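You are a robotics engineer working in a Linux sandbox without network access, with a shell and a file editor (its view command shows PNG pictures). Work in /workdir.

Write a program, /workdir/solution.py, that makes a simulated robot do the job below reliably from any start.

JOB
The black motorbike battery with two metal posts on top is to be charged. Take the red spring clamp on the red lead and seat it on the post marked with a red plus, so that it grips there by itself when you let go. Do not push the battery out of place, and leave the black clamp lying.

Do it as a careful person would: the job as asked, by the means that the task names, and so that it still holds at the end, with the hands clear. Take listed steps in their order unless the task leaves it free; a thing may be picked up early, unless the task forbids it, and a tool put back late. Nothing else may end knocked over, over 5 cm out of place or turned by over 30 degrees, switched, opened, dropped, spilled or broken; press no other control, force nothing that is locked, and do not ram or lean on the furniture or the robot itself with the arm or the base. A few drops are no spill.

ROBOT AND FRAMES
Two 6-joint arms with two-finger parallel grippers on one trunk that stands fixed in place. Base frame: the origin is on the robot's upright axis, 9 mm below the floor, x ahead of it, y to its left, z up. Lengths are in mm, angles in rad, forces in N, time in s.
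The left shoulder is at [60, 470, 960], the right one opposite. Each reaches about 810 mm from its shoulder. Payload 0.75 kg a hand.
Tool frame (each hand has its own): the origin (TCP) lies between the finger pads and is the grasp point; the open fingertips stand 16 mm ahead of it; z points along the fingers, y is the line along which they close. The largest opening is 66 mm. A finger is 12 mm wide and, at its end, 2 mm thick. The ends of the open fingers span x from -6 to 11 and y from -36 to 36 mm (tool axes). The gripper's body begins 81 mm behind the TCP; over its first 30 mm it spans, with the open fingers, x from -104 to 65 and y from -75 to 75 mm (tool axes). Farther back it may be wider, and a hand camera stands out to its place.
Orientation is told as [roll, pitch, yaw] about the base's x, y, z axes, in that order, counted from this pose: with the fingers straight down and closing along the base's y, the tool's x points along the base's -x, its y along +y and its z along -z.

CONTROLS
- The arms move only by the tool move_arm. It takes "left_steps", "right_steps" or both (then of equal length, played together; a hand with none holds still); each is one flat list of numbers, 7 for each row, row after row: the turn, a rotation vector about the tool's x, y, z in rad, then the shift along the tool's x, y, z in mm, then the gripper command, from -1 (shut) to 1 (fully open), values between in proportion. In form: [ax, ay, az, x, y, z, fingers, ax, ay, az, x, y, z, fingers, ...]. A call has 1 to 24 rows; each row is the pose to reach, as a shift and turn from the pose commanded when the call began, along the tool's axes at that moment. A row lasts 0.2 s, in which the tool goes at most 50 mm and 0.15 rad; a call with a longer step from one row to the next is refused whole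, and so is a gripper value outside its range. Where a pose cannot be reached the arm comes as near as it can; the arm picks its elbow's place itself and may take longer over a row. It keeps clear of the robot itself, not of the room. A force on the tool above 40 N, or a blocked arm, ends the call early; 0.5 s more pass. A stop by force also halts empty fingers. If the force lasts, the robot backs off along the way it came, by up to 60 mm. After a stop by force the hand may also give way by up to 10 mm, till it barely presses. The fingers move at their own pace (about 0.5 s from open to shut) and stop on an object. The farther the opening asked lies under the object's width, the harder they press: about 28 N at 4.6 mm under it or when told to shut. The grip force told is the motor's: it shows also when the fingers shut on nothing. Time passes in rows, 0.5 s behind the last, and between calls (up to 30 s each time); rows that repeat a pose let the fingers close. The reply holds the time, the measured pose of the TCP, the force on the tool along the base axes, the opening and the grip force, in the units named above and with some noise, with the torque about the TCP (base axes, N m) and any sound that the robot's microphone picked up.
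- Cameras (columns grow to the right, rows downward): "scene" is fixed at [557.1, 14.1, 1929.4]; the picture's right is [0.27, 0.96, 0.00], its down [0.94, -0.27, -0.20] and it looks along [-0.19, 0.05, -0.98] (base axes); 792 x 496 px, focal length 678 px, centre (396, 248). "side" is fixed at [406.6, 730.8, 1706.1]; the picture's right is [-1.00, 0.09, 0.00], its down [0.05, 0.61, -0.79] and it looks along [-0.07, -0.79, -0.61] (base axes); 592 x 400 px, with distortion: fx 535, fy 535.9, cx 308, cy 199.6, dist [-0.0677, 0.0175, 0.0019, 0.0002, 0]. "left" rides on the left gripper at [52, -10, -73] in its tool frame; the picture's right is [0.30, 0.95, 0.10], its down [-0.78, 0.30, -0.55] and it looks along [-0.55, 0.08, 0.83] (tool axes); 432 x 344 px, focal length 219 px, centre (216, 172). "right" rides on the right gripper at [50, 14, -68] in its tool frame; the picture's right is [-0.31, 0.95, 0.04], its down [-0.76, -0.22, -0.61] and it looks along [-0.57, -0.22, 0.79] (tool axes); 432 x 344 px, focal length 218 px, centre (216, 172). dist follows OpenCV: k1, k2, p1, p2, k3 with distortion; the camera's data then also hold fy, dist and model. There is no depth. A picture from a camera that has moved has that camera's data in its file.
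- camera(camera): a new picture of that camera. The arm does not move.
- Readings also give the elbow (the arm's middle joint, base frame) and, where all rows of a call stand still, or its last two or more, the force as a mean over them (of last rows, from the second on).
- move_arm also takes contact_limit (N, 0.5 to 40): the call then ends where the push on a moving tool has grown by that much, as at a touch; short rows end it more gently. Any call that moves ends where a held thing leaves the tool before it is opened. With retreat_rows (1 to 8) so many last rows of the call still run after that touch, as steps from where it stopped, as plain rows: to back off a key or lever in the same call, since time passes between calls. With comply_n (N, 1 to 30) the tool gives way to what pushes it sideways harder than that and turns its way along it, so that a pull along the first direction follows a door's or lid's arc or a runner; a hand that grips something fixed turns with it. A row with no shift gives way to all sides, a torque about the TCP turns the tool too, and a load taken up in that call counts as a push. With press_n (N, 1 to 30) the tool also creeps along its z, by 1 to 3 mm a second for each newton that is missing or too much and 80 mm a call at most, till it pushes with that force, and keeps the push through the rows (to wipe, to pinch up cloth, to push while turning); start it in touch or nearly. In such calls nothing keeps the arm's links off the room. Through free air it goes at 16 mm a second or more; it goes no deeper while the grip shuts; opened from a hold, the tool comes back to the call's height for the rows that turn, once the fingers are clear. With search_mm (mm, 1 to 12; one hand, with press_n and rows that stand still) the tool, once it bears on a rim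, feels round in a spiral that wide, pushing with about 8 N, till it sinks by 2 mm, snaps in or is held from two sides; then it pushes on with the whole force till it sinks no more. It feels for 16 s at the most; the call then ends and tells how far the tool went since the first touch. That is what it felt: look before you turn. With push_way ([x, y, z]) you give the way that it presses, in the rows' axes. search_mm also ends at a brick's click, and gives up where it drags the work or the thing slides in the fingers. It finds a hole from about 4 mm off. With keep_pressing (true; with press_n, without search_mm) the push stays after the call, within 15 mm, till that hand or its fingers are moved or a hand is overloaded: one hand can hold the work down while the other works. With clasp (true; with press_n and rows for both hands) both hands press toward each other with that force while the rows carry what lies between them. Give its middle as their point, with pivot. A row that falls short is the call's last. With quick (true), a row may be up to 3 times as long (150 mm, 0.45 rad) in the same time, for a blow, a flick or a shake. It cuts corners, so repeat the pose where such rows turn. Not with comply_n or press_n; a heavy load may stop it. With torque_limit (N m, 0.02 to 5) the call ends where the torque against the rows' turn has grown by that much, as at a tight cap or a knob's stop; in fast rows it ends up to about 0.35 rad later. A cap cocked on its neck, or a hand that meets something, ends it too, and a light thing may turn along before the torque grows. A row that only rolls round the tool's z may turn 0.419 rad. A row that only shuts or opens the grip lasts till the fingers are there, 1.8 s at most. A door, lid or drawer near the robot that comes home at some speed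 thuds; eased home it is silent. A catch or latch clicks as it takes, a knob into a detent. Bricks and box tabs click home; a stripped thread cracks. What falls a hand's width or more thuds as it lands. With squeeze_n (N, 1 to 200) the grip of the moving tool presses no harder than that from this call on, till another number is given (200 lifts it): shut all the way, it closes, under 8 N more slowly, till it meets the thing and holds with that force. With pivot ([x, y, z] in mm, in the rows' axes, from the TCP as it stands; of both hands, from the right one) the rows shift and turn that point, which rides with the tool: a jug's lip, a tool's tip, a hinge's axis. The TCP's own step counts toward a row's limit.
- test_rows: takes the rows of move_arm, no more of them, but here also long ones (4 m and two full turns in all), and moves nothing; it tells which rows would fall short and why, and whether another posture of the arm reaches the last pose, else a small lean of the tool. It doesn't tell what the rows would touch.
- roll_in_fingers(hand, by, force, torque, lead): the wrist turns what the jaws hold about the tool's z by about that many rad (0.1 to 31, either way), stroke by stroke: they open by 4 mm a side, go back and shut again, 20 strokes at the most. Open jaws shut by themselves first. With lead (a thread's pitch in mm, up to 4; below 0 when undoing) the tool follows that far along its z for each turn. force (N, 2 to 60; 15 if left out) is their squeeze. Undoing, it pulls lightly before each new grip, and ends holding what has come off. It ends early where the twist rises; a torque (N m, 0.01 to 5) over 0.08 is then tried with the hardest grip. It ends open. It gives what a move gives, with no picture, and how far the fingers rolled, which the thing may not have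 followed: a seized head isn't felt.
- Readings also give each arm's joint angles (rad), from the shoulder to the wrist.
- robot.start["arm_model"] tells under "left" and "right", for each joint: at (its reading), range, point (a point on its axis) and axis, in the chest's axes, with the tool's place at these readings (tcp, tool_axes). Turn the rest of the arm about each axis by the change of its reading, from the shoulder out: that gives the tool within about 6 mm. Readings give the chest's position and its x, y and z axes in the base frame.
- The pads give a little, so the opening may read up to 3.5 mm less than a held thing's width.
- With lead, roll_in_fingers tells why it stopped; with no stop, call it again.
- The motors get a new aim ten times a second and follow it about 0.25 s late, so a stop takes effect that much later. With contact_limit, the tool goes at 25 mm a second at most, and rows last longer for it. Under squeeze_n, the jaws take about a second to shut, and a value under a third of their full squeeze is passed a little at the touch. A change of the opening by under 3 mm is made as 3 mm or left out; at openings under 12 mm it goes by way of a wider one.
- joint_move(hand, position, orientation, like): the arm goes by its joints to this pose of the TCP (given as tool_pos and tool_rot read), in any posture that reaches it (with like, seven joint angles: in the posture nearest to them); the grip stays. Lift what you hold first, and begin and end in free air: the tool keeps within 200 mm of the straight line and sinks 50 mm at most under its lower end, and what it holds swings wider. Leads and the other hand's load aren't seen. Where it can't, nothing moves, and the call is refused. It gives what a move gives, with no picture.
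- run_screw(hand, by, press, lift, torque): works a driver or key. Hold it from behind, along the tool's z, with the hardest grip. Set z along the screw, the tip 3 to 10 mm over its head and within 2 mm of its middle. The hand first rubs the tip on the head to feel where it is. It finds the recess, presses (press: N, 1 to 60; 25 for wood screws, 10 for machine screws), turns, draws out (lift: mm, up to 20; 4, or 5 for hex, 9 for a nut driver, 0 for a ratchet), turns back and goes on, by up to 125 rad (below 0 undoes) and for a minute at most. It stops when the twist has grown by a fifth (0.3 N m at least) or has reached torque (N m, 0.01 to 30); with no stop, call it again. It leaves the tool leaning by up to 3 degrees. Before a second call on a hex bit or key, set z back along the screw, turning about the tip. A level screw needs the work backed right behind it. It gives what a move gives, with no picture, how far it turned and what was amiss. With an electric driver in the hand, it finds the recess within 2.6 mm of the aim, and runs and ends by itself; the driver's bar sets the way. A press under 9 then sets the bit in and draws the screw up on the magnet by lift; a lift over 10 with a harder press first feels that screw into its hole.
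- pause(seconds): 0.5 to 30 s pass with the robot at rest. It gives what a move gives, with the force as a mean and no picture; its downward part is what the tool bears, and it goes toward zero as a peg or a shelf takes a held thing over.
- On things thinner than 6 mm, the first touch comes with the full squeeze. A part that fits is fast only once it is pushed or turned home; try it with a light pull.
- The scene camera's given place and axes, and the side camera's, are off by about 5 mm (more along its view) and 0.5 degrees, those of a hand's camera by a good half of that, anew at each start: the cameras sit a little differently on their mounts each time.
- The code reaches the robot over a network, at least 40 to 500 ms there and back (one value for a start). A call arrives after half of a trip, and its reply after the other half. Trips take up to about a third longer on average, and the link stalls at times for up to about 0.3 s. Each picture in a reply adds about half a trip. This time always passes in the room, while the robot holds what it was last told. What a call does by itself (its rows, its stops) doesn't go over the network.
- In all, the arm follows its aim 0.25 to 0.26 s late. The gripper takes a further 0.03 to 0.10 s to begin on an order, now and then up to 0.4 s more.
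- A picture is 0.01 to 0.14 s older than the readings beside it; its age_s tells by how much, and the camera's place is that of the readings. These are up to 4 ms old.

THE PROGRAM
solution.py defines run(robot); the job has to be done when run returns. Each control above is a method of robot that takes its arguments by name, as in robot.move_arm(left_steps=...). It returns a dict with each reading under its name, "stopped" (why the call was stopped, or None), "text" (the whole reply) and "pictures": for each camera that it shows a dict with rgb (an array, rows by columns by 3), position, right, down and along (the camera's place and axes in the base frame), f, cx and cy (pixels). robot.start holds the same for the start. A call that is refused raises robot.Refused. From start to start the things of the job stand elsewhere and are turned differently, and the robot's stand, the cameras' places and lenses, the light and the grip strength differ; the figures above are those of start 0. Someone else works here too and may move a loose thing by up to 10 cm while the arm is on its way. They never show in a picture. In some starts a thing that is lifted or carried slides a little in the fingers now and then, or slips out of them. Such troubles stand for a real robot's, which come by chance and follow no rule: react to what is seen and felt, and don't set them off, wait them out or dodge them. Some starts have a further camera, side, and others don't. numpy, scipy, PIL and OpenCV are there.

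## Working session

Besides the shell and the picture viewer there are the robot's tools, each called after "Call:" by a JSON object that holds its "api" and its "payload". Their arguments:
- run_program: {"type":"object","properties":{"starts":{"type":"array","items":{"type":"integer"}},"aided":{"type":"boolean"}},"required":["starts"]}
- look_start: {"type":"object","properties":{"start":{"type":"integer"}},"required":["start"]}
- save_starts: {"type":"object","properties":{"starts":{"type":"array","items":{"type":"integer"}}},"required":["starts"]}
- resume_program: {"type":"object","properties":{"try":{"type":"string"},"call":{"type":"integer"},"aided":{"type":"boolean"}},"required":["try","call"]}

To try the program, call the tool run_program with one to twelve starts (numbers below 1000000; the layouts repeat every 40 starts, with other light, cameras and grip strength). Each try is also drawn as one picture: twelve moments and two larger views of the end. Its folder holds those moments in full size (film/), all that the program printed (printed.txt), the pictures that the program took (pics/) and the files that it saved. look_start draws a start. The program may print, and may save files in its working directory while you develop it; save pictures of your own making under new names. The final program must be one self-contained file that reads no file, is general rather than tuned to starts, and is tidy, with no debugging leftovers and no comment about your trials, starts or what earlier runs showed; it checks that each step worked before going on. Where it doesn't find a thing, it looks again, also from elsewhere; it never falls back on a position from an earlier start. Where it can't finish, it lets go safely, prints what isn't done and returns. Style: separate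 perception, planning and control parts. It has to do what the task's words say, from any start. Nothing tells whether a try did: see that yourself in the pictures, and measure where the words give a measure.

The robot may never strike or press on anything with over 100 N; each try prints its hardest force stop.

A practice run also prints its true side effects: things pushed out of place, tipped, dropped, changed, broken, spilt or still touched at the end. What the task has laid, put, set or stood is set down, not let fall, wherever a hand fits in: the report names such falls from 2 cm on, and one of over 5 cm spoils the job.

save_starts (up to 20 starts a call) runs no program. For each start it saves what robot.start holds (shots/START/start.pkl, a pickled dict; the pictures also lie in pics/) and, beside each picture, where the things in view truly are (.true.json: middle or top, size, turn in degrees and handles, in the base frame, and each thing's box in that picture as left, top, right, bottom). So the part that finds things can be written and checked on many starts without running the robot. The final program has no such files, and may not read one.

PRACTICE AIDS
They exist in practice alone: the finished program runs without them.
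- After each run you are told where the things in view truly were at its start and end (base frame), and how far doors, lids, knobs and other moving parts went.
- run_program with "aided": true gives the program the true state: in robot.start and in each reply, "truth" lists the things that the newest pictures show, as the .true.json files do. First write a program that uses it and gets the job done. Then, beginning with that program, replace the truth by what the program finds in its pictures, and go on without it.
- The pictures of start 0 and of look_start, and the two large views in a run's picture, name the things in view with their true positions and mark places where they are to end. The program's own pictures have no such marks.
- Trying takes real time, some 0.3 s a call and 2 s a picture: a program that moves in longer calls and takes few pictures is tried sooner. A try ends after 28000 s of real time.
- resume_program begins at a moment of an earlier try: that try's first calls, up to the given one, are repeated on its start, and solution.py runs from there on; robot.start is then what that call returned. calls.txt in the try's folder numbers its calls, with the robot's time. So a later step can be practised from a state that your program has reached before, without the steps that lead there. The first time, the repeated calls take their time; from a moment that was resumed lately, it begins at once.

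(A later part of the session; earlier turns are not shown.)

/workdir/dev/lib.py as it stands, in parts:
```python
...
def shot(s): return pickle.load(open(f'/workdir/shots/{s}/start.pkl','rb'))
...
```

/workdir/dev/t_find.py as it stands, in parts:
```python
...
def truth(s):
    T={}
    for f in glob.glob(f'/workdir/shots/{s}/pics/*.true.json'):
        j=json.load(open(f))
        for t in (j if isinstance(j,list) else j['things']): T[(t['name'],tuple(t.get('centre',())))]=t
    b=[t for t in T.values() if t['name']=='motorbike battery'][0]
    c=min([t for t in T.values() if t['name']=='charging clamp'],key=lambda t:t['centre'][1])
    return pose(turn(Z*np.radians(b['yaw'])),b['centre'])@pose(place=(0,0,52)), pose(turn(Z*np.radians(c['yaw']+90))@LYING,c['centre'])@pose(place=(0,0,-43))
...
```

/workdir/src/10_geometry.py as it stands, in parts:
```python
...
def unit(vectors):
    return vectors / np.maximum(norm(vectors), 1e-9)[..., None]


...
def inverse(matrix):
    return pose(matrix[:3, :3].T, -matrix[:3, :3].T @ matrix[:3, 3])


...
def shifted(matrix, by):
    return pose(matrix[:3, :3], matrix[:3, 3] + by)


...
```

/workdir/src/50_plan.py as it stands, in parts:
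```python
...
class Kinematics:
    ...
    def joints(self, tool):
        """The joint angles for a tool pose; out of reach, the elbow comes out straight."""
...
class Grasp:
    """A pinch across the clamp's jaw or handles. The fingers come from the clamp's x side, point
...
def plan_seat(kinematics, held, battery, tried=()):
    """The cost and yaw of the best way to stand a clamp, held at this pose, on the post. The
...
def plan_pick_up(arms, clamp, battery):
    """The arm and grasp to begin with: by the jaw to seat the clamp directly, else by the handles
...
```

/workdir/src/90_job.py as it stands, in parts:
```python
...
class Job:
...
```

Call:
{"api": "run_program", "payload": {"starts": [30,31,32,33,34,35,36,37,38,39]}}

```text
start 30: the program ran to its end; ended at 81 s after 45 calls; force stops 0; side effects: none; picture: runs/042_start30/film.png
truly, at the start (base frame, mm): charging clamp middle [562.0, 4.0, 885.0], turned -95.0 degrees; motorbike battery middle [626.0, -195.0, 946.0], turned 162.0 degrees; battery pack middle [551.0, -380.0, 904.0], turned -136.0 degrees; hand brush middle [647.0, 639.0, 916.0], turned -100.0 degrees
truly, at the end (base frame, mm): charging clamp middle [578.0, 13.0, 885.0], turned -97.0 degrees; motorbike battery middle [626.0, -195.0, 946.0], turned 162.0 degrees; battery pack middle [551.0, -380.0, 904.0], turned -136.0 degrees; hand brush middle [647.0, 639.0, 916.0], turned -100.0 degrees; clean spark plug middle [568.0, -628.0, 887.0], turned -33.0 degrees
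truly, parts that move: charger mode dial turns from 0 (shut) to 90 (open) degrees: 0 at the start, 0 to 0 on the way, 0 at the end; battery charger switch turns from 0 (shut) to 90 (open) degrees: 0 at the start, 0 to 0 on the way, 0 at the end; electrics bench first drawer slides from 0 (shut) to 440 (open) mm: 0 at the start, 0 to 0 on the way, 0 at the end; tool pack charger switch turns from 0 (shut) to 90 (open) degrees: 0 at the start, 0 to 0 on the way, 0 at the end; electrics bench second drawer slides from 0 (shut) to 440 (open) mm: 61.1 at the start, 61.1 to 61.1 on the way, 61.1 at the end; electrics bench third drawer slides from 0 (shut) to 440 (open) mm: 84.4 at the start, 84.4 to 84.4 on the way, 84.4 at the end
Setback: the right arm: stopped in row 6 (right hand): the held thing left the tool; the commanded pose is now the measured one.
Setback: neither hand can reach the clamp.
Setback: neither hand can reach the clamp.
Setback: neither hand can reach the clamp.
Setback: neither hand can reach the clamp.
Setback: neither hand can reach the clamp.
Setback: neither hand can reach the clamp.
Setback: neither hand can reach the clamp.
Setback: neither hand can reach the clamp.
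Setback: neither hand can reach the clamp.
Setback: neither hand can reach the clamp.
Setback: neither hand can reach the clamp.
Not done: the red clamp is not seated on the plus post.

start 31: the program ran to its end; ended at 469 s after 242 calls; force stops 2, the hardest at 45 N; side effects: none; picture: runs/042_start31/film.png
truly, at the start (base frame, mm): charging clamp middle [389.0, 149.0, 888.0], turned -80.0 degrees; motorbike battery middle [403.0, 43.0, 924.0], turned 91.0 degrees; charging clamp middle [383.0, 257.0, 888.0], turned -87.0 degrees; clean spark plug middle [466.0, -511.0, 890.0], turned 14.0 degrees; black charging lead middle [500.0, 337.0, 884.0]; sooty spark plug middle [542.0, -527.0, 890.0], turned -33.0 degrees; battery pack middle [441.0, -241.0, 907.0], turned -83.0 degrees; red charging lead middle [572.0, 105.0, 884.0]; battery pack middle [566.0, -243.0, 907.0], turned -78.0 degrees; battery charger switch middle [663.0, 189.0, 938.0], turned to 0.0 degrees (shut 0.0, open 90.0); charger mode dial middle [667.0, 116.0, 966.0], turned to 0.0 degrees (shut 0.0, open 90.0)
truly, at the end (base frame, mm): charging clamp middle [388.0, 184.0, 888.0], turned -82.0 degrees; motorbike battery middle [403.0, 43.0, 924.0], turned 91.0 degrees; clean spark plug middle [466.0, -511.0, 890.0], turned 14.0 degrees; hand brush middle [382.0, 778.0, 919.0], turned -92.0 degrees; sooty spark plug middle [542.0, -527.0, 890.0], turned -33.0 degrees
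truly, parts that move: battery charger switch turns from 0 (shut) to 90 (open) degrees: 0 at the start, 0 to 0 on the way, 0 at the end; charger mode dial turns from 0 (shut) to 90 (open) degrees: 0 at the start, 0 to 0 on the way, 0 at the end; electrics bench first drawer slides from 0 (shut) to 440 (open) mm: 0 at the start, 0 to 0 on the way, 0 at the end; electrics bench second drawer slides from 0 (shut) to 440 (open) mm: 0 at the start, 0 to 0 on the way, 0 at the end; tool pack charger switch turns from 0 (shut) to 90 (open) degrees: 0 at the start, 0 to 0 on the way, 0 at the end; electrics bench third drawer slides from 0 (shut) to 440 (open) mm: 56 at the start, 56 to 56 on the way, 56 at the end
Setback: the battery is not to be seen.
Setback: the battery is not to be seen.
Setback: the battery is not to be seen.
Setback: the left arm: stopped in row 6 (left hand): the force on the tool passed its limit at 45 N (the readings are from after the stop); the commanded pose is now the measured one.
Setback: the battery is not to be seen.
Setback: the left arm: stopped in row 8 (left hand): the force on the tool passed its limit at 45 N (the readings are from after the stop); the commanded pose is now the measured one.
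Setback: the battery is not where it was.
Setback: the battery is not where it was.
Setback: the battery is not where it was.
Setback: the battery is not where it was.
Setback: the clamp has shifted too far between the fingers.
Setback: the battery is not to be seen.
Not done: the red clamp is not seated on the plus post.

start 32: the program ran to its end; ended at 111 s after 44 calls; force stops 0; side effects: none; picture: runs/042_start32/film.png
truly, at the start (base frame, mm): charging clamp middle [433.0, 37.0, 878.0], turned -94.0 degrees; motorbike battery middle [440.0, -120.0, 939.0], turned 21.0 degrees; charging clamp middle [442.0, 156.0, 878.0], turned -94.0 degrees; battery pack middle [425.0, -356.0, 897.0], turned -105.0 degrees; battery pack middle [560.0, -371.0, 897.0], turned -108.0 degrees; black charging lead middle [571.0, 223.0, 874.0]; red charging lead middle [620.0, -25.0, 874.0]
truly, at the end (base frame, mm): charging clamp middle [490.0, -101.0, 1050.0], turned -169.0 degrees; motorbike battery middle [440.0, -120.0, 939.0], turned 21.0 degrees; battery pack middle [425.0, -356.0, 897.0], turned -105.0 degrees; clean spark plug middle [449.0, -510.0, 880.0], turned 40.0 degrees; hand brush middle [512.0, 672.0, 910.0], turned -99.0 degrees; battery pack middle [560.0, -371.0, 897.0], turned -108.0 degrees; sooty spark plug middle [510.0, -672.0, 880.0], turned 16.0 degrees
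truly, parts that move: battery charger switch turns from 0 (shut) to 90 (open) degrees: 0 at the start, 0 to 0 on the way, 0 at the end; charger mode dial turns from 0 (shut) to 90 (open) degrees: 0 at the start, 0 to 0 on the way, 0 at the end; electrics bench first drawer slides from 0 (shut) to 440 (open) mm: 0 at the start, 0 to 0 on the way, 0 at the end; electrics bench second drawer slides from 0 (shut) to 440 (open) mm: 0 at the start, 0 to 0 on the way, 0 at the end; electrics bench third drawer slides from 0 (shut) to 440 (open) mm: 0 at the start, 0 to 0 on the way, 0 at the end; tool pack charger switch turns from 0 (shut) to 90 (open) degrees: 0 at the start, 0 to 0 on the way, 0 at the end
The red clamp grips the plus post.

start 33: the program ran to its end; ended at 95 s after 44 calls; force stops 0; side effects: none; picture: runs/042_start33/film.png
truly, at the start (base frame, mm): charging clamp middle [454.0, 67.0, 887.0], turned -88.0 degrees; motorbike battery middle [451.0, -92.0, 947.0], turned 37.0 degrees; hand brush middle [466.0, 707.0, 918.0], turned -93.0 degrees; battery pack middle [493.0, -317.0, 905.0], turned -87.0 degrees; charging clamp middle [451.0, 187.0, 887.0], turned -88.0 degrees; black charging lead middle [555.0, 256.0, 882.0]
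truly, at the end (base frame, mm): charging clamp middle [494.0, -59.0, 1058.0], turned -167.0 degrees; motorbike battery middle [451.0, -92.0, 947.0], turned 37.0 degrees; clean spark plug middle [475.0, -522.0, 888.0], turned -38.0 degrees; hand brush middle [466.0, 707.0, 918.0], turned -93.0 degrees; battery pack middle [493.0, -317.0, 905.0], turned -87.0 degrees; battery pack middle [610.0, -341.0, 905.0], turned -95.0 degrees; charging clamp middle [451.0, 187.0, 887.0], turned -88.0 degrees
truly, parts that move: electrics bench first drawer slides from 0 (shut) to 440 (open) mm: 64 at the start, 64 to 64 on the way, 64 at the end; battery charger switch turns from 0 (shut) to 90 (open) degrees: 0 at the start, 0 to 0 on the way, 0 at the end; charger mode dial turns from 0 (shut) to 90 (open) degrees: 0 at the start, 0 to 0 on the way, 0 at the end; electrics bench second drawer slides from 0 (shut) to 440 (open) mm: 0 at the start, 0 to 0 on the way, 0 at the end; tool pack charger switch turns from 0 (shut) to 90 (open) degrees: 0 at the start, 0 to 0 on the way, 0 at the end; electrics bench third drawer slides from 0 (shut) to 440 (open) mm: 0 at the start, 0 to 0 on the way, 0 at the end
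The red clamp grips the plus post.

start 34: the program ran to its end; ended at 121 s after 46 calls; force stops 0; side effects: none; picture: runs/042_start34/film.png
truly, at the start (base frame, mm): charging clamp middle [409.0, 123.0, 891.0], turned -90.0 degrees; motorbike battery middle [492.0, -78.0, 952.0], turned 160.0 degrees; charging clamp middle [410.0, 243.0, 891.0], turned -90.0 degrees; battery pack middle [433.0, -260.0, 910.0], turned -65.0 degrees; red charging lead middle [547.0, 102.0, 887.0]; battery pack middle [559.0, -265.0, 910.0], turned -77.0 degrees; black charging lead middle [546.0, 322.0, 887.0]
truly, at the end (base frame, mm): charging clamp middle [441.0, -60.0, 1063.0], turned -120.0 degrees; motorbike battery middle [492.0, -78.0, 952.0], turned 160.0 degrees; clean spark plug middle [483.0, -510.0, 893.0], turned 1.0 degrees; battery pack middle [433.0, -260.0, 910.0], turned -65.0 degrees; hand brush middle [443.0, 763.0, 923.0], turned -95.0 degrees; charging clamp middle [410.0, 243.0, 891.0], turned -90.0 degrees; sooty spark plug middle [540.0, -606.0, 893.0], turned 29.0 degrees; black charging lead middle [546.0, 322.0, 887.0]; battery pack middle [559.0, -265.0, 910.0], turned -77.0 degrees
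truly, parts that move: charger mode dial turns from 0 (shut) to 90 (open) degrees: 0 at the start, 0 to 0 on the way, 0 at the end; battery charger switch turns from 0 (shut) to 90 (open) degrees: 0 at the start, 0 to 0 on the way, 0 at the end; electrics bench first drawer slides from 0 (shut) to 440 (open) mm: 0 at the start, 0 to 0 on the way, 0 at the end; electrics bench second drawer slides from 0 (shut) to 440 (open) mm: 0 at the start, 0 to 0 on the way, 0 at the end; tool pack charger switch turns from 0 (shut) to 90 (open) degrees: 0 at the start, 0 to 0 on the way, 0 at the end; electrics bench third drawer slides from 0 (shut) to 440 (open) mm: 26.9 at the start, 26.9 to 26.9 on the way, 26.9 at the end
The red clamp grips the plus post.

start 35: the program ran to its end; ended at 154 s after 67 calls; force stops 0; side effects: none; picture: runs/042_start35/film.png
truly, at the start (base frame, mm): charging clamp middle [450.0, 100.0, 895.0], turned -86.0 degrees; motorbike battery middle [548.0, -81.0, 955.0], turned -79.0 degrees; charging clamp middle [442.0, 219.0, 895.0], turned -86.0 degrees; battery pack middle [496.0, -296.0, 913.0], turned -47.0 degrees; black charging lead middle [552.0, 297.0, 891.0]; red charging lead middle [632.0, 73.0, 891.0]
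truly, at the end (base frame, mm): charging clamp middle [558.0, -134.0, 1067.0], turned 150.0 degrees; motorbike battery middle [548.0, -81.0, 955.0], turned -79.0 degrees; battery pack middle [496.0, -296.0, 913.0], turned -47.0 degrees; clean spark plug middle [600.0, -486.0, 896.0], turned 50.0 degrees; charging clamp middle [442.0, 219.0, 895.0], turned -86.0 degrees; black charging lead middle [552.0, 297.0, 891.0]; sooty spark plug middle [628.0, -591.0, 896.0], turned 24.0 degrees
truly, parts that move: battery charger switch turns from 0 (shut) to 90 (open) degrees: 0 at the start, 0 to 0 on the way, 0 at the end; charger mode dial turns from 0 (shut) to 90 (open) degrees: 0 at the start, 0 to 0 on the way, 0 at the end; electrics bench first drawer slides from 0 (shut) to 440 (open) mm: 0 at the start, 0 to 0 on the way, 0 at the end; electrics bench second drawer slides from 0 (shut) to 440 (open) mm: 0 at the start, 0 to 0 on the way, 0 at the end; tool pack charger switch turns from 0 (shut) to 90 (open) degrees: 0 at the start, 0 to 0 on the way, 0 at the end; electrics bench third drawer slides from 0 (shut) to 440 (open) mm: 0 at the start, 0 to 0 on the way, 0 at the end
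The red clamp grips the plus post.

start 36: the program ran to its end; ended at 78 s after 46 calls; force stops 0; side effects: none; picture: runs/042_start36/film.png
truly, at the start (base frame, mm): charging clamp middle [509.0, -423.0, 882.0], turned -133.0 degrees; motorbike battery middle [485.0, -542.0, 942.0], turned 156.0 degrees
truly, at the end (base frame, mm): charging clamp middle [435.0, -520.0, 1053.0], turned -84.0 degrees; motorbike battery middle [484.0, -541.0, 942.0], turned 157.0 degrees; red charging lead middle [561.0, -582.0, 967.0]; battery pack middle [259.0, -716.0, 900.0], turned -114.0 degrees; charging clamp middle [591.0, -335.0, 882.0], turned -133.0 degrees
truly, parts that move: charger mode dial turns from 0 (shut) to 90 (open) degrees: 0 at the start, 0 to 0 on the way, 0 at the end; battery charger switch turns from 0 (shut) to 90 (open) degrees: 0 at the start, 0 to 0 on the way, 0 at the end; electrics bench first drawer slides from 0 (shut) to 440 (open) mm: 59.6 at the start, 59.6 to 59.6 on the way, 59.6 at the end; electrics bench second drawer slides from 0 (shut) to 440 (open) mm: 71.4 at the start, 71.4 to 71.4 on the way, 71.4 at the end; tool pack charger switch turns from 0 (shut) to 90 (open) degrees: 0 at the start, 0 to 0 on the way, 0 at the end; electrics bench third drawer slides from 0 (shut) to 440 (open) mm: 0 at the start, 0 to 0 on the way, 0 at the end
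Setback: the battery is not where it was.
The red clamp grips the plus post.

start 37: the program ran to its end; ended at 200 s after 83 calls; force stops 0; side effects: none; picture: runs/042_start37/film.png
truly, at the start (base frame, mm): charging clamp middle [346.0, 121.0, 889.0], turned -84.0 degrees; motorbike battery middle [496.0, -60.0, 949.0], turned -32.0 degrees; charging clamp middle [335.0, 241.0, 889.0], turned -84.0 degrees; battery pack middle [405.0, -268.0, 907.0], turned -90.0 degrees; red charging lead middle [532.0, 97.0, 885.0]; black charging lead middle [451.0, 317.0, 885.0]; battery pack middle [540.0, -254.0, 907.0], turned -61.0 degrees; charger mode dial middle [625.0, 110.0, 966.0], turned to 0.0 degrees (shut 0.0, open 90.0); battery charger switch middle [617.0, 183.0, 938.0], turned to 0.0 degrees (shut 0.0, open 90.0); tool pack charger switch middle [652.0, -165.0, 938.0], turned to 0.0 degrees (shut 0.0, open 90.0)
truly, at the end (base frame, mm): charging clamp middle [541.0, -89.0, 1061.0], turned 152.0 degrees; motorbike battery middle [496.0, -60.0, 949.0], turned -32.0 degrees; clean spark plug middle [428.0, -522.0, 890.0], turned -24.0 degrees; battery pack middle [405.0, -268.0, 907.0], turned -90.0 degrees; hand brush middle [314.0, 761.0, 920.0], turned -89.0 degrees; black charging lead middle [451.0, 317.0, 885.0]; sooty spark plug middle [546.0, -563.0, 890.0], turned 26.0 degrees; charging clamp middle [335.0, 241.0, 889.0], turned -84.0 degrees; battery pack middle [540.0, -254.0, 907.0], turned -61.0 degrees
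truly, parts that move: charger mode dial turns from 0 (shut) to 90 (open) degrees: 0 at the start, 0 to 0 on the way, 0 at the end; battery charger switch turns from 0 (shut) to 90 (open) degrees: 0 at the start, 0 to 0 on the way, 0 at the end; tool pack charger switch turns from 0 (shut) to 90 (open) degrees: 0 at the start, 0 to 0 on the way, 0 at the end; electrics bench first drawer slides from 0 (shut) to 440 (open) mm: 0 at the start, 0 to 0 on the way, 0 at the end; electrics bench second drawer slides from 0 (shut) to 440 (open) mm: 0 at the start, 0 to 0 on the way, 0 at the end; electrics bench third drawer slides from 0 (shut) to 440 (open) mm: 0 at the start, 0 to 0 on the way, 0 at the end; injectors drawer slides from 0 (shut) to 133 (open) mm: 0 at the start, 0 to 0 on the way, 0 at the end; spark plug tester hood turns from 0 (shut) to 100 (open) degrees: -0 at the start, -0 to -0 on the way, -0 at the end
Setback: the left arm: stopped in row 5 (left hand): the held thing left the tool; the commanded pose is now the measured one.
The red clamp grips the plus post.

start 38: the program ran to its end; ended at 89 s after 40 calls; force stops 0; side effects: none; picture: runs/042_start38/film.png
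truly, at the start (base frame, mm): charging clamp middle [376.0, 155.0, 891.0], turned -91.0 degrees; motorbike battery middle [391.0, -47.0, 951.0], turned 96.0 degrees; battery pack middle [402.0, -242.0, 909.0], turned -90.0 degrees; charging clamp middle [377.0, 275.0, 891.0], turned -91.0 degrees; battery pack middle [533.0, -248.0, 909.0], turned -52.0 degrees; red charging lead middle [546.0, 119.0, 887.0]; black charging lead middle [501.0, 353.0, 887.0]; clean spark plug middle [377.0, -420.0, 892.0], turned -10.0 degrees; tool pack charger switch middle [648.0, -163.0, 940.0], turned to 0.0 degrees (shut 0.0, open 90.0); charger mode dial middle [651.0, 114.0, 968.0], turned to 0.0 degrees (shut 0.0, open 90.0)
truly, at the end (base frame, mm): charging clamp middle [385.0, 6.0, 1063.0], turned -159.0 degrees; motorbike battery middle [391.0, -47.0, 951.0], turned 96.0 degrees; clean spark plug middle [377.0, -420.0, 892.0], turned -10.0 degrees; sooty spark plug middle [476.0, -540.0, 892.0], turned -14.0 degrees; charging clamp middle [377.0, 275.0, 891.0], turned -91.0 degrees; black charging lead middle [501.0, 353.0, 887.0]; battery pack middle [402.0, -242.0, 909.0], turned -90.0 degrees; spark plug tester switch middle [645.0, -533.0, 940.0], turned to 0.0 degrees (shut 0.0, open 90.0); battery pack middle [533.0, -248.0, 909.0], turned -52.0 degrees; spark plug tester hood middle [741.0, -509.0, 1060.0], turned to -0.0 degrees (shut 0.0, open 100.0)
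truly, parts that move: tool pack charger switch turns from 0 (shut) to 90 (open) degrees: 0 at the start, 0 to 0 on the way, 0 at the end; charger mode dial turns from 0 (shut) to 90 (open) degrees: 0 at the start, 0 to 0 on the way, 0 at the end; spark plug tester switch turns from 0 (shut) to 90 (open) degrees: 0 at the start, 0 to 0 on the way, 0 at the end; spark plug tester hood turns from 0 (shut) to 100 (open) degrees: -0 at the start, -0 to -0 on the way, -0 at the end; battery charger switch turns from 0 (shut) to 90 (open) degrees: 0 at the start, 0 to 0 on the way, 0 at the end; electrics bench first drawer slides from 0 (shut) to 440 (open) mm: 0 at the start, 0 to 0 on the way, 0 at the end; electrics bench second drawer slides from 0 (shut) to 440 (open) mm: 0 at the start, 0 to 0 on the way, 0 at the end; electrics bench third drawer slides from 0 (shut) to 440 (open) mm: 77.8 at the start, 77.8 to 77.8 on the way, 77.8 at the end
The red clamp grips the plus post.

start 39: the program ran to its end; ended at 114 s after 46 calls; force stops 0; side effects: none; picture: runs/042_start39/film.png
truly, at the start (base frame, mm): charging clamp middle [423.0, 114.0, 879.0], turned -93.0 degrees; motorbike battery middle [514.0, -28.0, 940.0], turned 118.0 degrees; charging clamp middle [429.0, 234.0, 879.0], turned -93.0 degrees; battery pack middle [423.0, -273.0, 898.0], turned -61.0 degrees; battery pack middle [554.0, -288.0, 898.0], turned -62.0 degrees; black charging lead middle [563.0, 298.0, 875.0]
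truly, at the end (base frame, mm): charging clamp middle [489.0, 20.0, 1051.0], turned -113.0 degrees; motorbike battery middle [514.0, -28.0, 940.0], turned 118.0 degrees; clean spark plug middle [493.0, -474.0, 881.0], turned 54.0 degrees; battery pack middle [423.0, -273.0, 898.0], turned -61.0 degrees; sooty spark plug middle [507.0, -646.0, 881.0], turned -31.0 degrees; charging clamp middle [429.0, 234.0, 879.0], turned -93.0 degrees; battery pack middle [554.0, -288.0, 898.0], turned -62.0 degrees; black charging lead middle [563.0, 298.0, 875.0]
truly, parts that move: charger mode dial turns from 0 (shut) to 90 (open) degrees: 0 at the start, 0 to 0 on the way, 0 at the end; battery charger switch turns from 0 (shut) to 90 (open) degrees: 0 at the start, 0 to 0 on the way, 0 at the end; electrics bench first drawer slides from 0 (shut) to 440 (open) mm: 30.7 at the start, 30.7 to 30.7 on the way, 30.7 at the end; electrics bench second drawer slides from 0 (shut) to 440 (open) mm: 0 at the start, 0 to 0 on the way, 0 at the end; tool pack charger switch turns from 0 (shut) to 90 (open) degrees: 0 at the start, 0 to 0 on the way, 0 at the end; electrics bench third drawer slides from 0 (shut) to 440 (open) mm: 0 at the start, 0 to 0 on the way, 0 at the end
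The red clamp grips the plus post.
```

View /workdir/runs/042_start31/film.png

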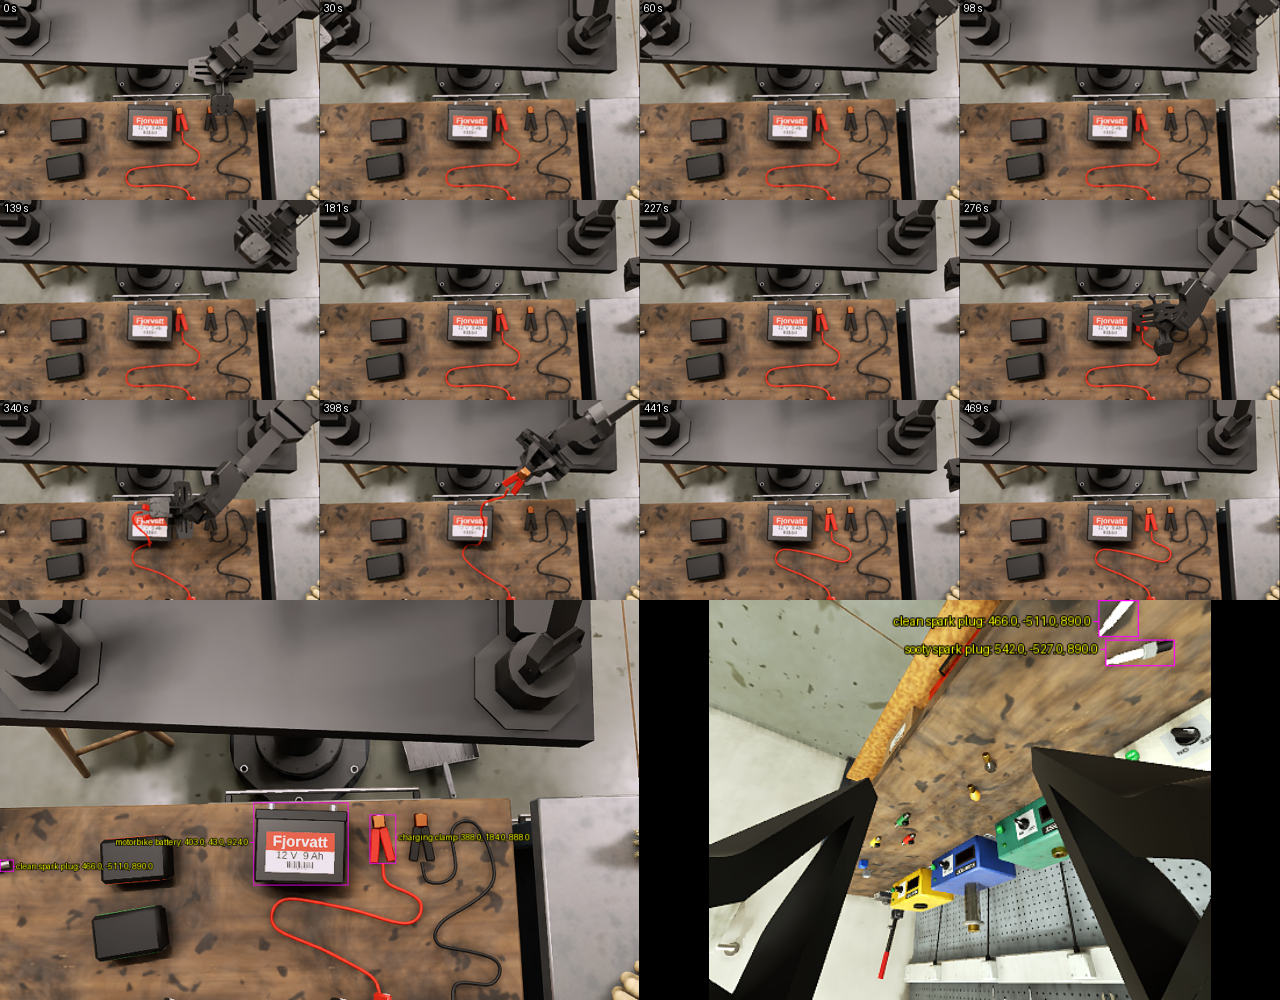

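Call:
{"api": "save_starts", "payload": {"starts": [20,21,22,23,24,25,26,27,28,29,30,31,32,33,34,35,36,37,38,39]}}

```text
shots/20: start.pkl, pics/000_scene.true.json, pics/000_right.true.json, pics/000_left.true.json, pics/000_side.true.json
shots/21: start.pkl, pics/000_scene.true.json, pics/000_right.true.json, pics/000_left.true.json, pics/000_side.true.json
shots/22: start.pkl, pics/000_scene.true.json, pics/000_right.true.json, pics/000_left.true.json, pics/000_side.true.json
shots/23: start.pkl, pics/000_scene.true.json, pics/000_right.true.json, pics/000_left.true.json, pics/000_side.true.json
shots/24: start.pkl, pics/000_scene.true.json, pics/000_right.true.json, pics/000_left.true.json, pics/000_side.true.json
shots/25: start.pkl, pics/000_scene.true.json, pics/000_right.true.json, pics/000_left.true.json, pics/000_side.true.json
shots/26: start.pkl, pics/000_scene.true.json, pics/000_right.true.json, pics/000_left.true.json, pics/000_side.true.json
shots/27: start.pkl, pics/000_scene.true.json, pics/000_right.true.json, pics/000_left.true.json, pics/000_side.true.json
shots/28: start.pkl, pics/000_scene.true.json, pics/000_right.true.json, pics/000_left.true.json, pics/000_side.true.json
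shots/29: start.pkl, pics/000_scene.true.json, pics/000_right.true.json, pics/000_left.true.json, pics/000_side.true.json
shots/30: start.pkl, pics/000_scene.true.json, pics/000_right.true.json, pics/000_left.true.json, pics/000_side.true.json
shots/31: start.pkl, pics/000_scene.true.json, pics/000_right.true.json, pics/000_left.true.json, pics/000_side.true.json
shots/32: start.pkl, pics/000_scene.true.json, pics/000_right.true.json, pics/000_left.true.json, pics/000_side.true.json
shots/33: start.pkl, pics/000_scene.true.json, pics/000_right.true.json, pics/000_left.true.json, pics/000_side.true.json
shots/34: start.pkl, pics/000_scene.true.json, pics/000_right.true.json, pics/000_left.true.json, pics/000_side.true.json
shots/35: start.pkl, pics/000_scene.true.json, pics/000_right.true.json, pics/000_left.true.json, pics/000_side.true.json
shots/36: start.pkl, pics/000_scene.true.json, pics/000_right.true.json, pics/000_left.true.json, pics/000_side.true.json
shots/37: start.pkl, pics/000_scene.true.json, pics/000_right.true.json, pics/000_left.true.json, pics/000_side.true.json
shots/38: start.pkl, pics/000_scene.true.json, pics/000_right.true.json, pics/000_left.true.json, pics/000_side.true.json
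shots/39: start.pkl, pics/000_scene.true.json, pics/000_right.true.json, pics/000_left.true.json, pics/000_side.true.json
```

```bash
cd /workdir/dev && export OMP_NUM_THREADS=1 OPENBLAS_NUM_THREADS=1; cp -r ../src ../keep/src_042; head -14 t_find.py | cut -c1-220; cat > t_reach.py <<'E'
__name__='x';exec(open('t_find.py').read())
class R: pass
for s in eval(sys.argv[1]):
    r=R();r.start=shot(s);B,C=truth(s);J=Job(r);o=[]
    for d in (0,25,50,90):
        C2=shifted(C,d*unit(C[:3,2]*(1,1,0)))
        p=plan_pick_up(J.arms,C2,B)
        if p is None: o.append('NONE');continue
        a,g=p;e=a.kinematics.joints(C2@g.pose)[2]
        ok=(not g.on_jaw) or plan_seat(a.kinematics,inverse(Grasp(True,g.tilt).pose),B)[1] is not None
        o.append(f"{a.side[0]}{'J' if g.on_jaw else 'H'}{'' if ok else '!'} t{g.tilt:.2f} l{g.lean:.1f} e{e:.2f}")
    if any('NONE' in x or '!' in x for x in o): print(s,C[:2,3].round(),*o,sep=' | ')
E
python t_reach.py "[s for s in range(40) if s!=31]"
```

```text
exec(open('lib.py').read())
def truth(s):
    T={}
    for f in glob.glob(f'/workdir/shots/{s}/pics/*.true.json'):
        j=json.load(open(f))
        for t in (j if isinstance(j,list) else j['things']): T[(t['name'],tuple(t.get('centre',())))]=t
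    b=[t for t in T.values() if t['name']=='motorbike battery'][0]
    c=min([t for t in T.values() if t['name']=='charging clamp'],key=lambda t:t['centre'][1])
    return pose(turn(Z*np.radians(b['yaw'])),b['centre'])@pose(place=(0,0,52)), pose(turn(Z*np.radians(c['yaw']+90))@LYING,c['centre'])@pose(place=(0,0,-43))
if __name__=='__main__':
  def show(v,sh,e,T):
    D=e.pose[:3,3]-T[:3,3];a=turn_vector(inverse(T)@e.pose)*57.3
    good=norm(D)<60 and norm(a)<20
    return (f'{D.round()} {norm(a):.0f}deg' if good else 'false')+f' L{likeness(v,sh,e.pose):.2f} S'+'/'.join(f'{x:.1f}' for x in e.support.values())
10 | [466. 105.] | lH t-0.30 l0.0 e0.71 | lH t-0.30 l-0.1 e0.65 | lJ t0.08 l-0.4 e0.49 | lJ! t-0.30 l-0.2 e0.55
18 | [455. 112.] | lH t-0.30 l-0.1 e0.92 | lH t-0.30 l-0.1 e0.77 | lH t-0.30 l-0.2 e0.70 | lJ! t-0.30 l-0.2 e0.69
30 | [519.   8.] | lJ! t-0.30 l-0.4 e0.49 | NONE | NONE | NONE
```

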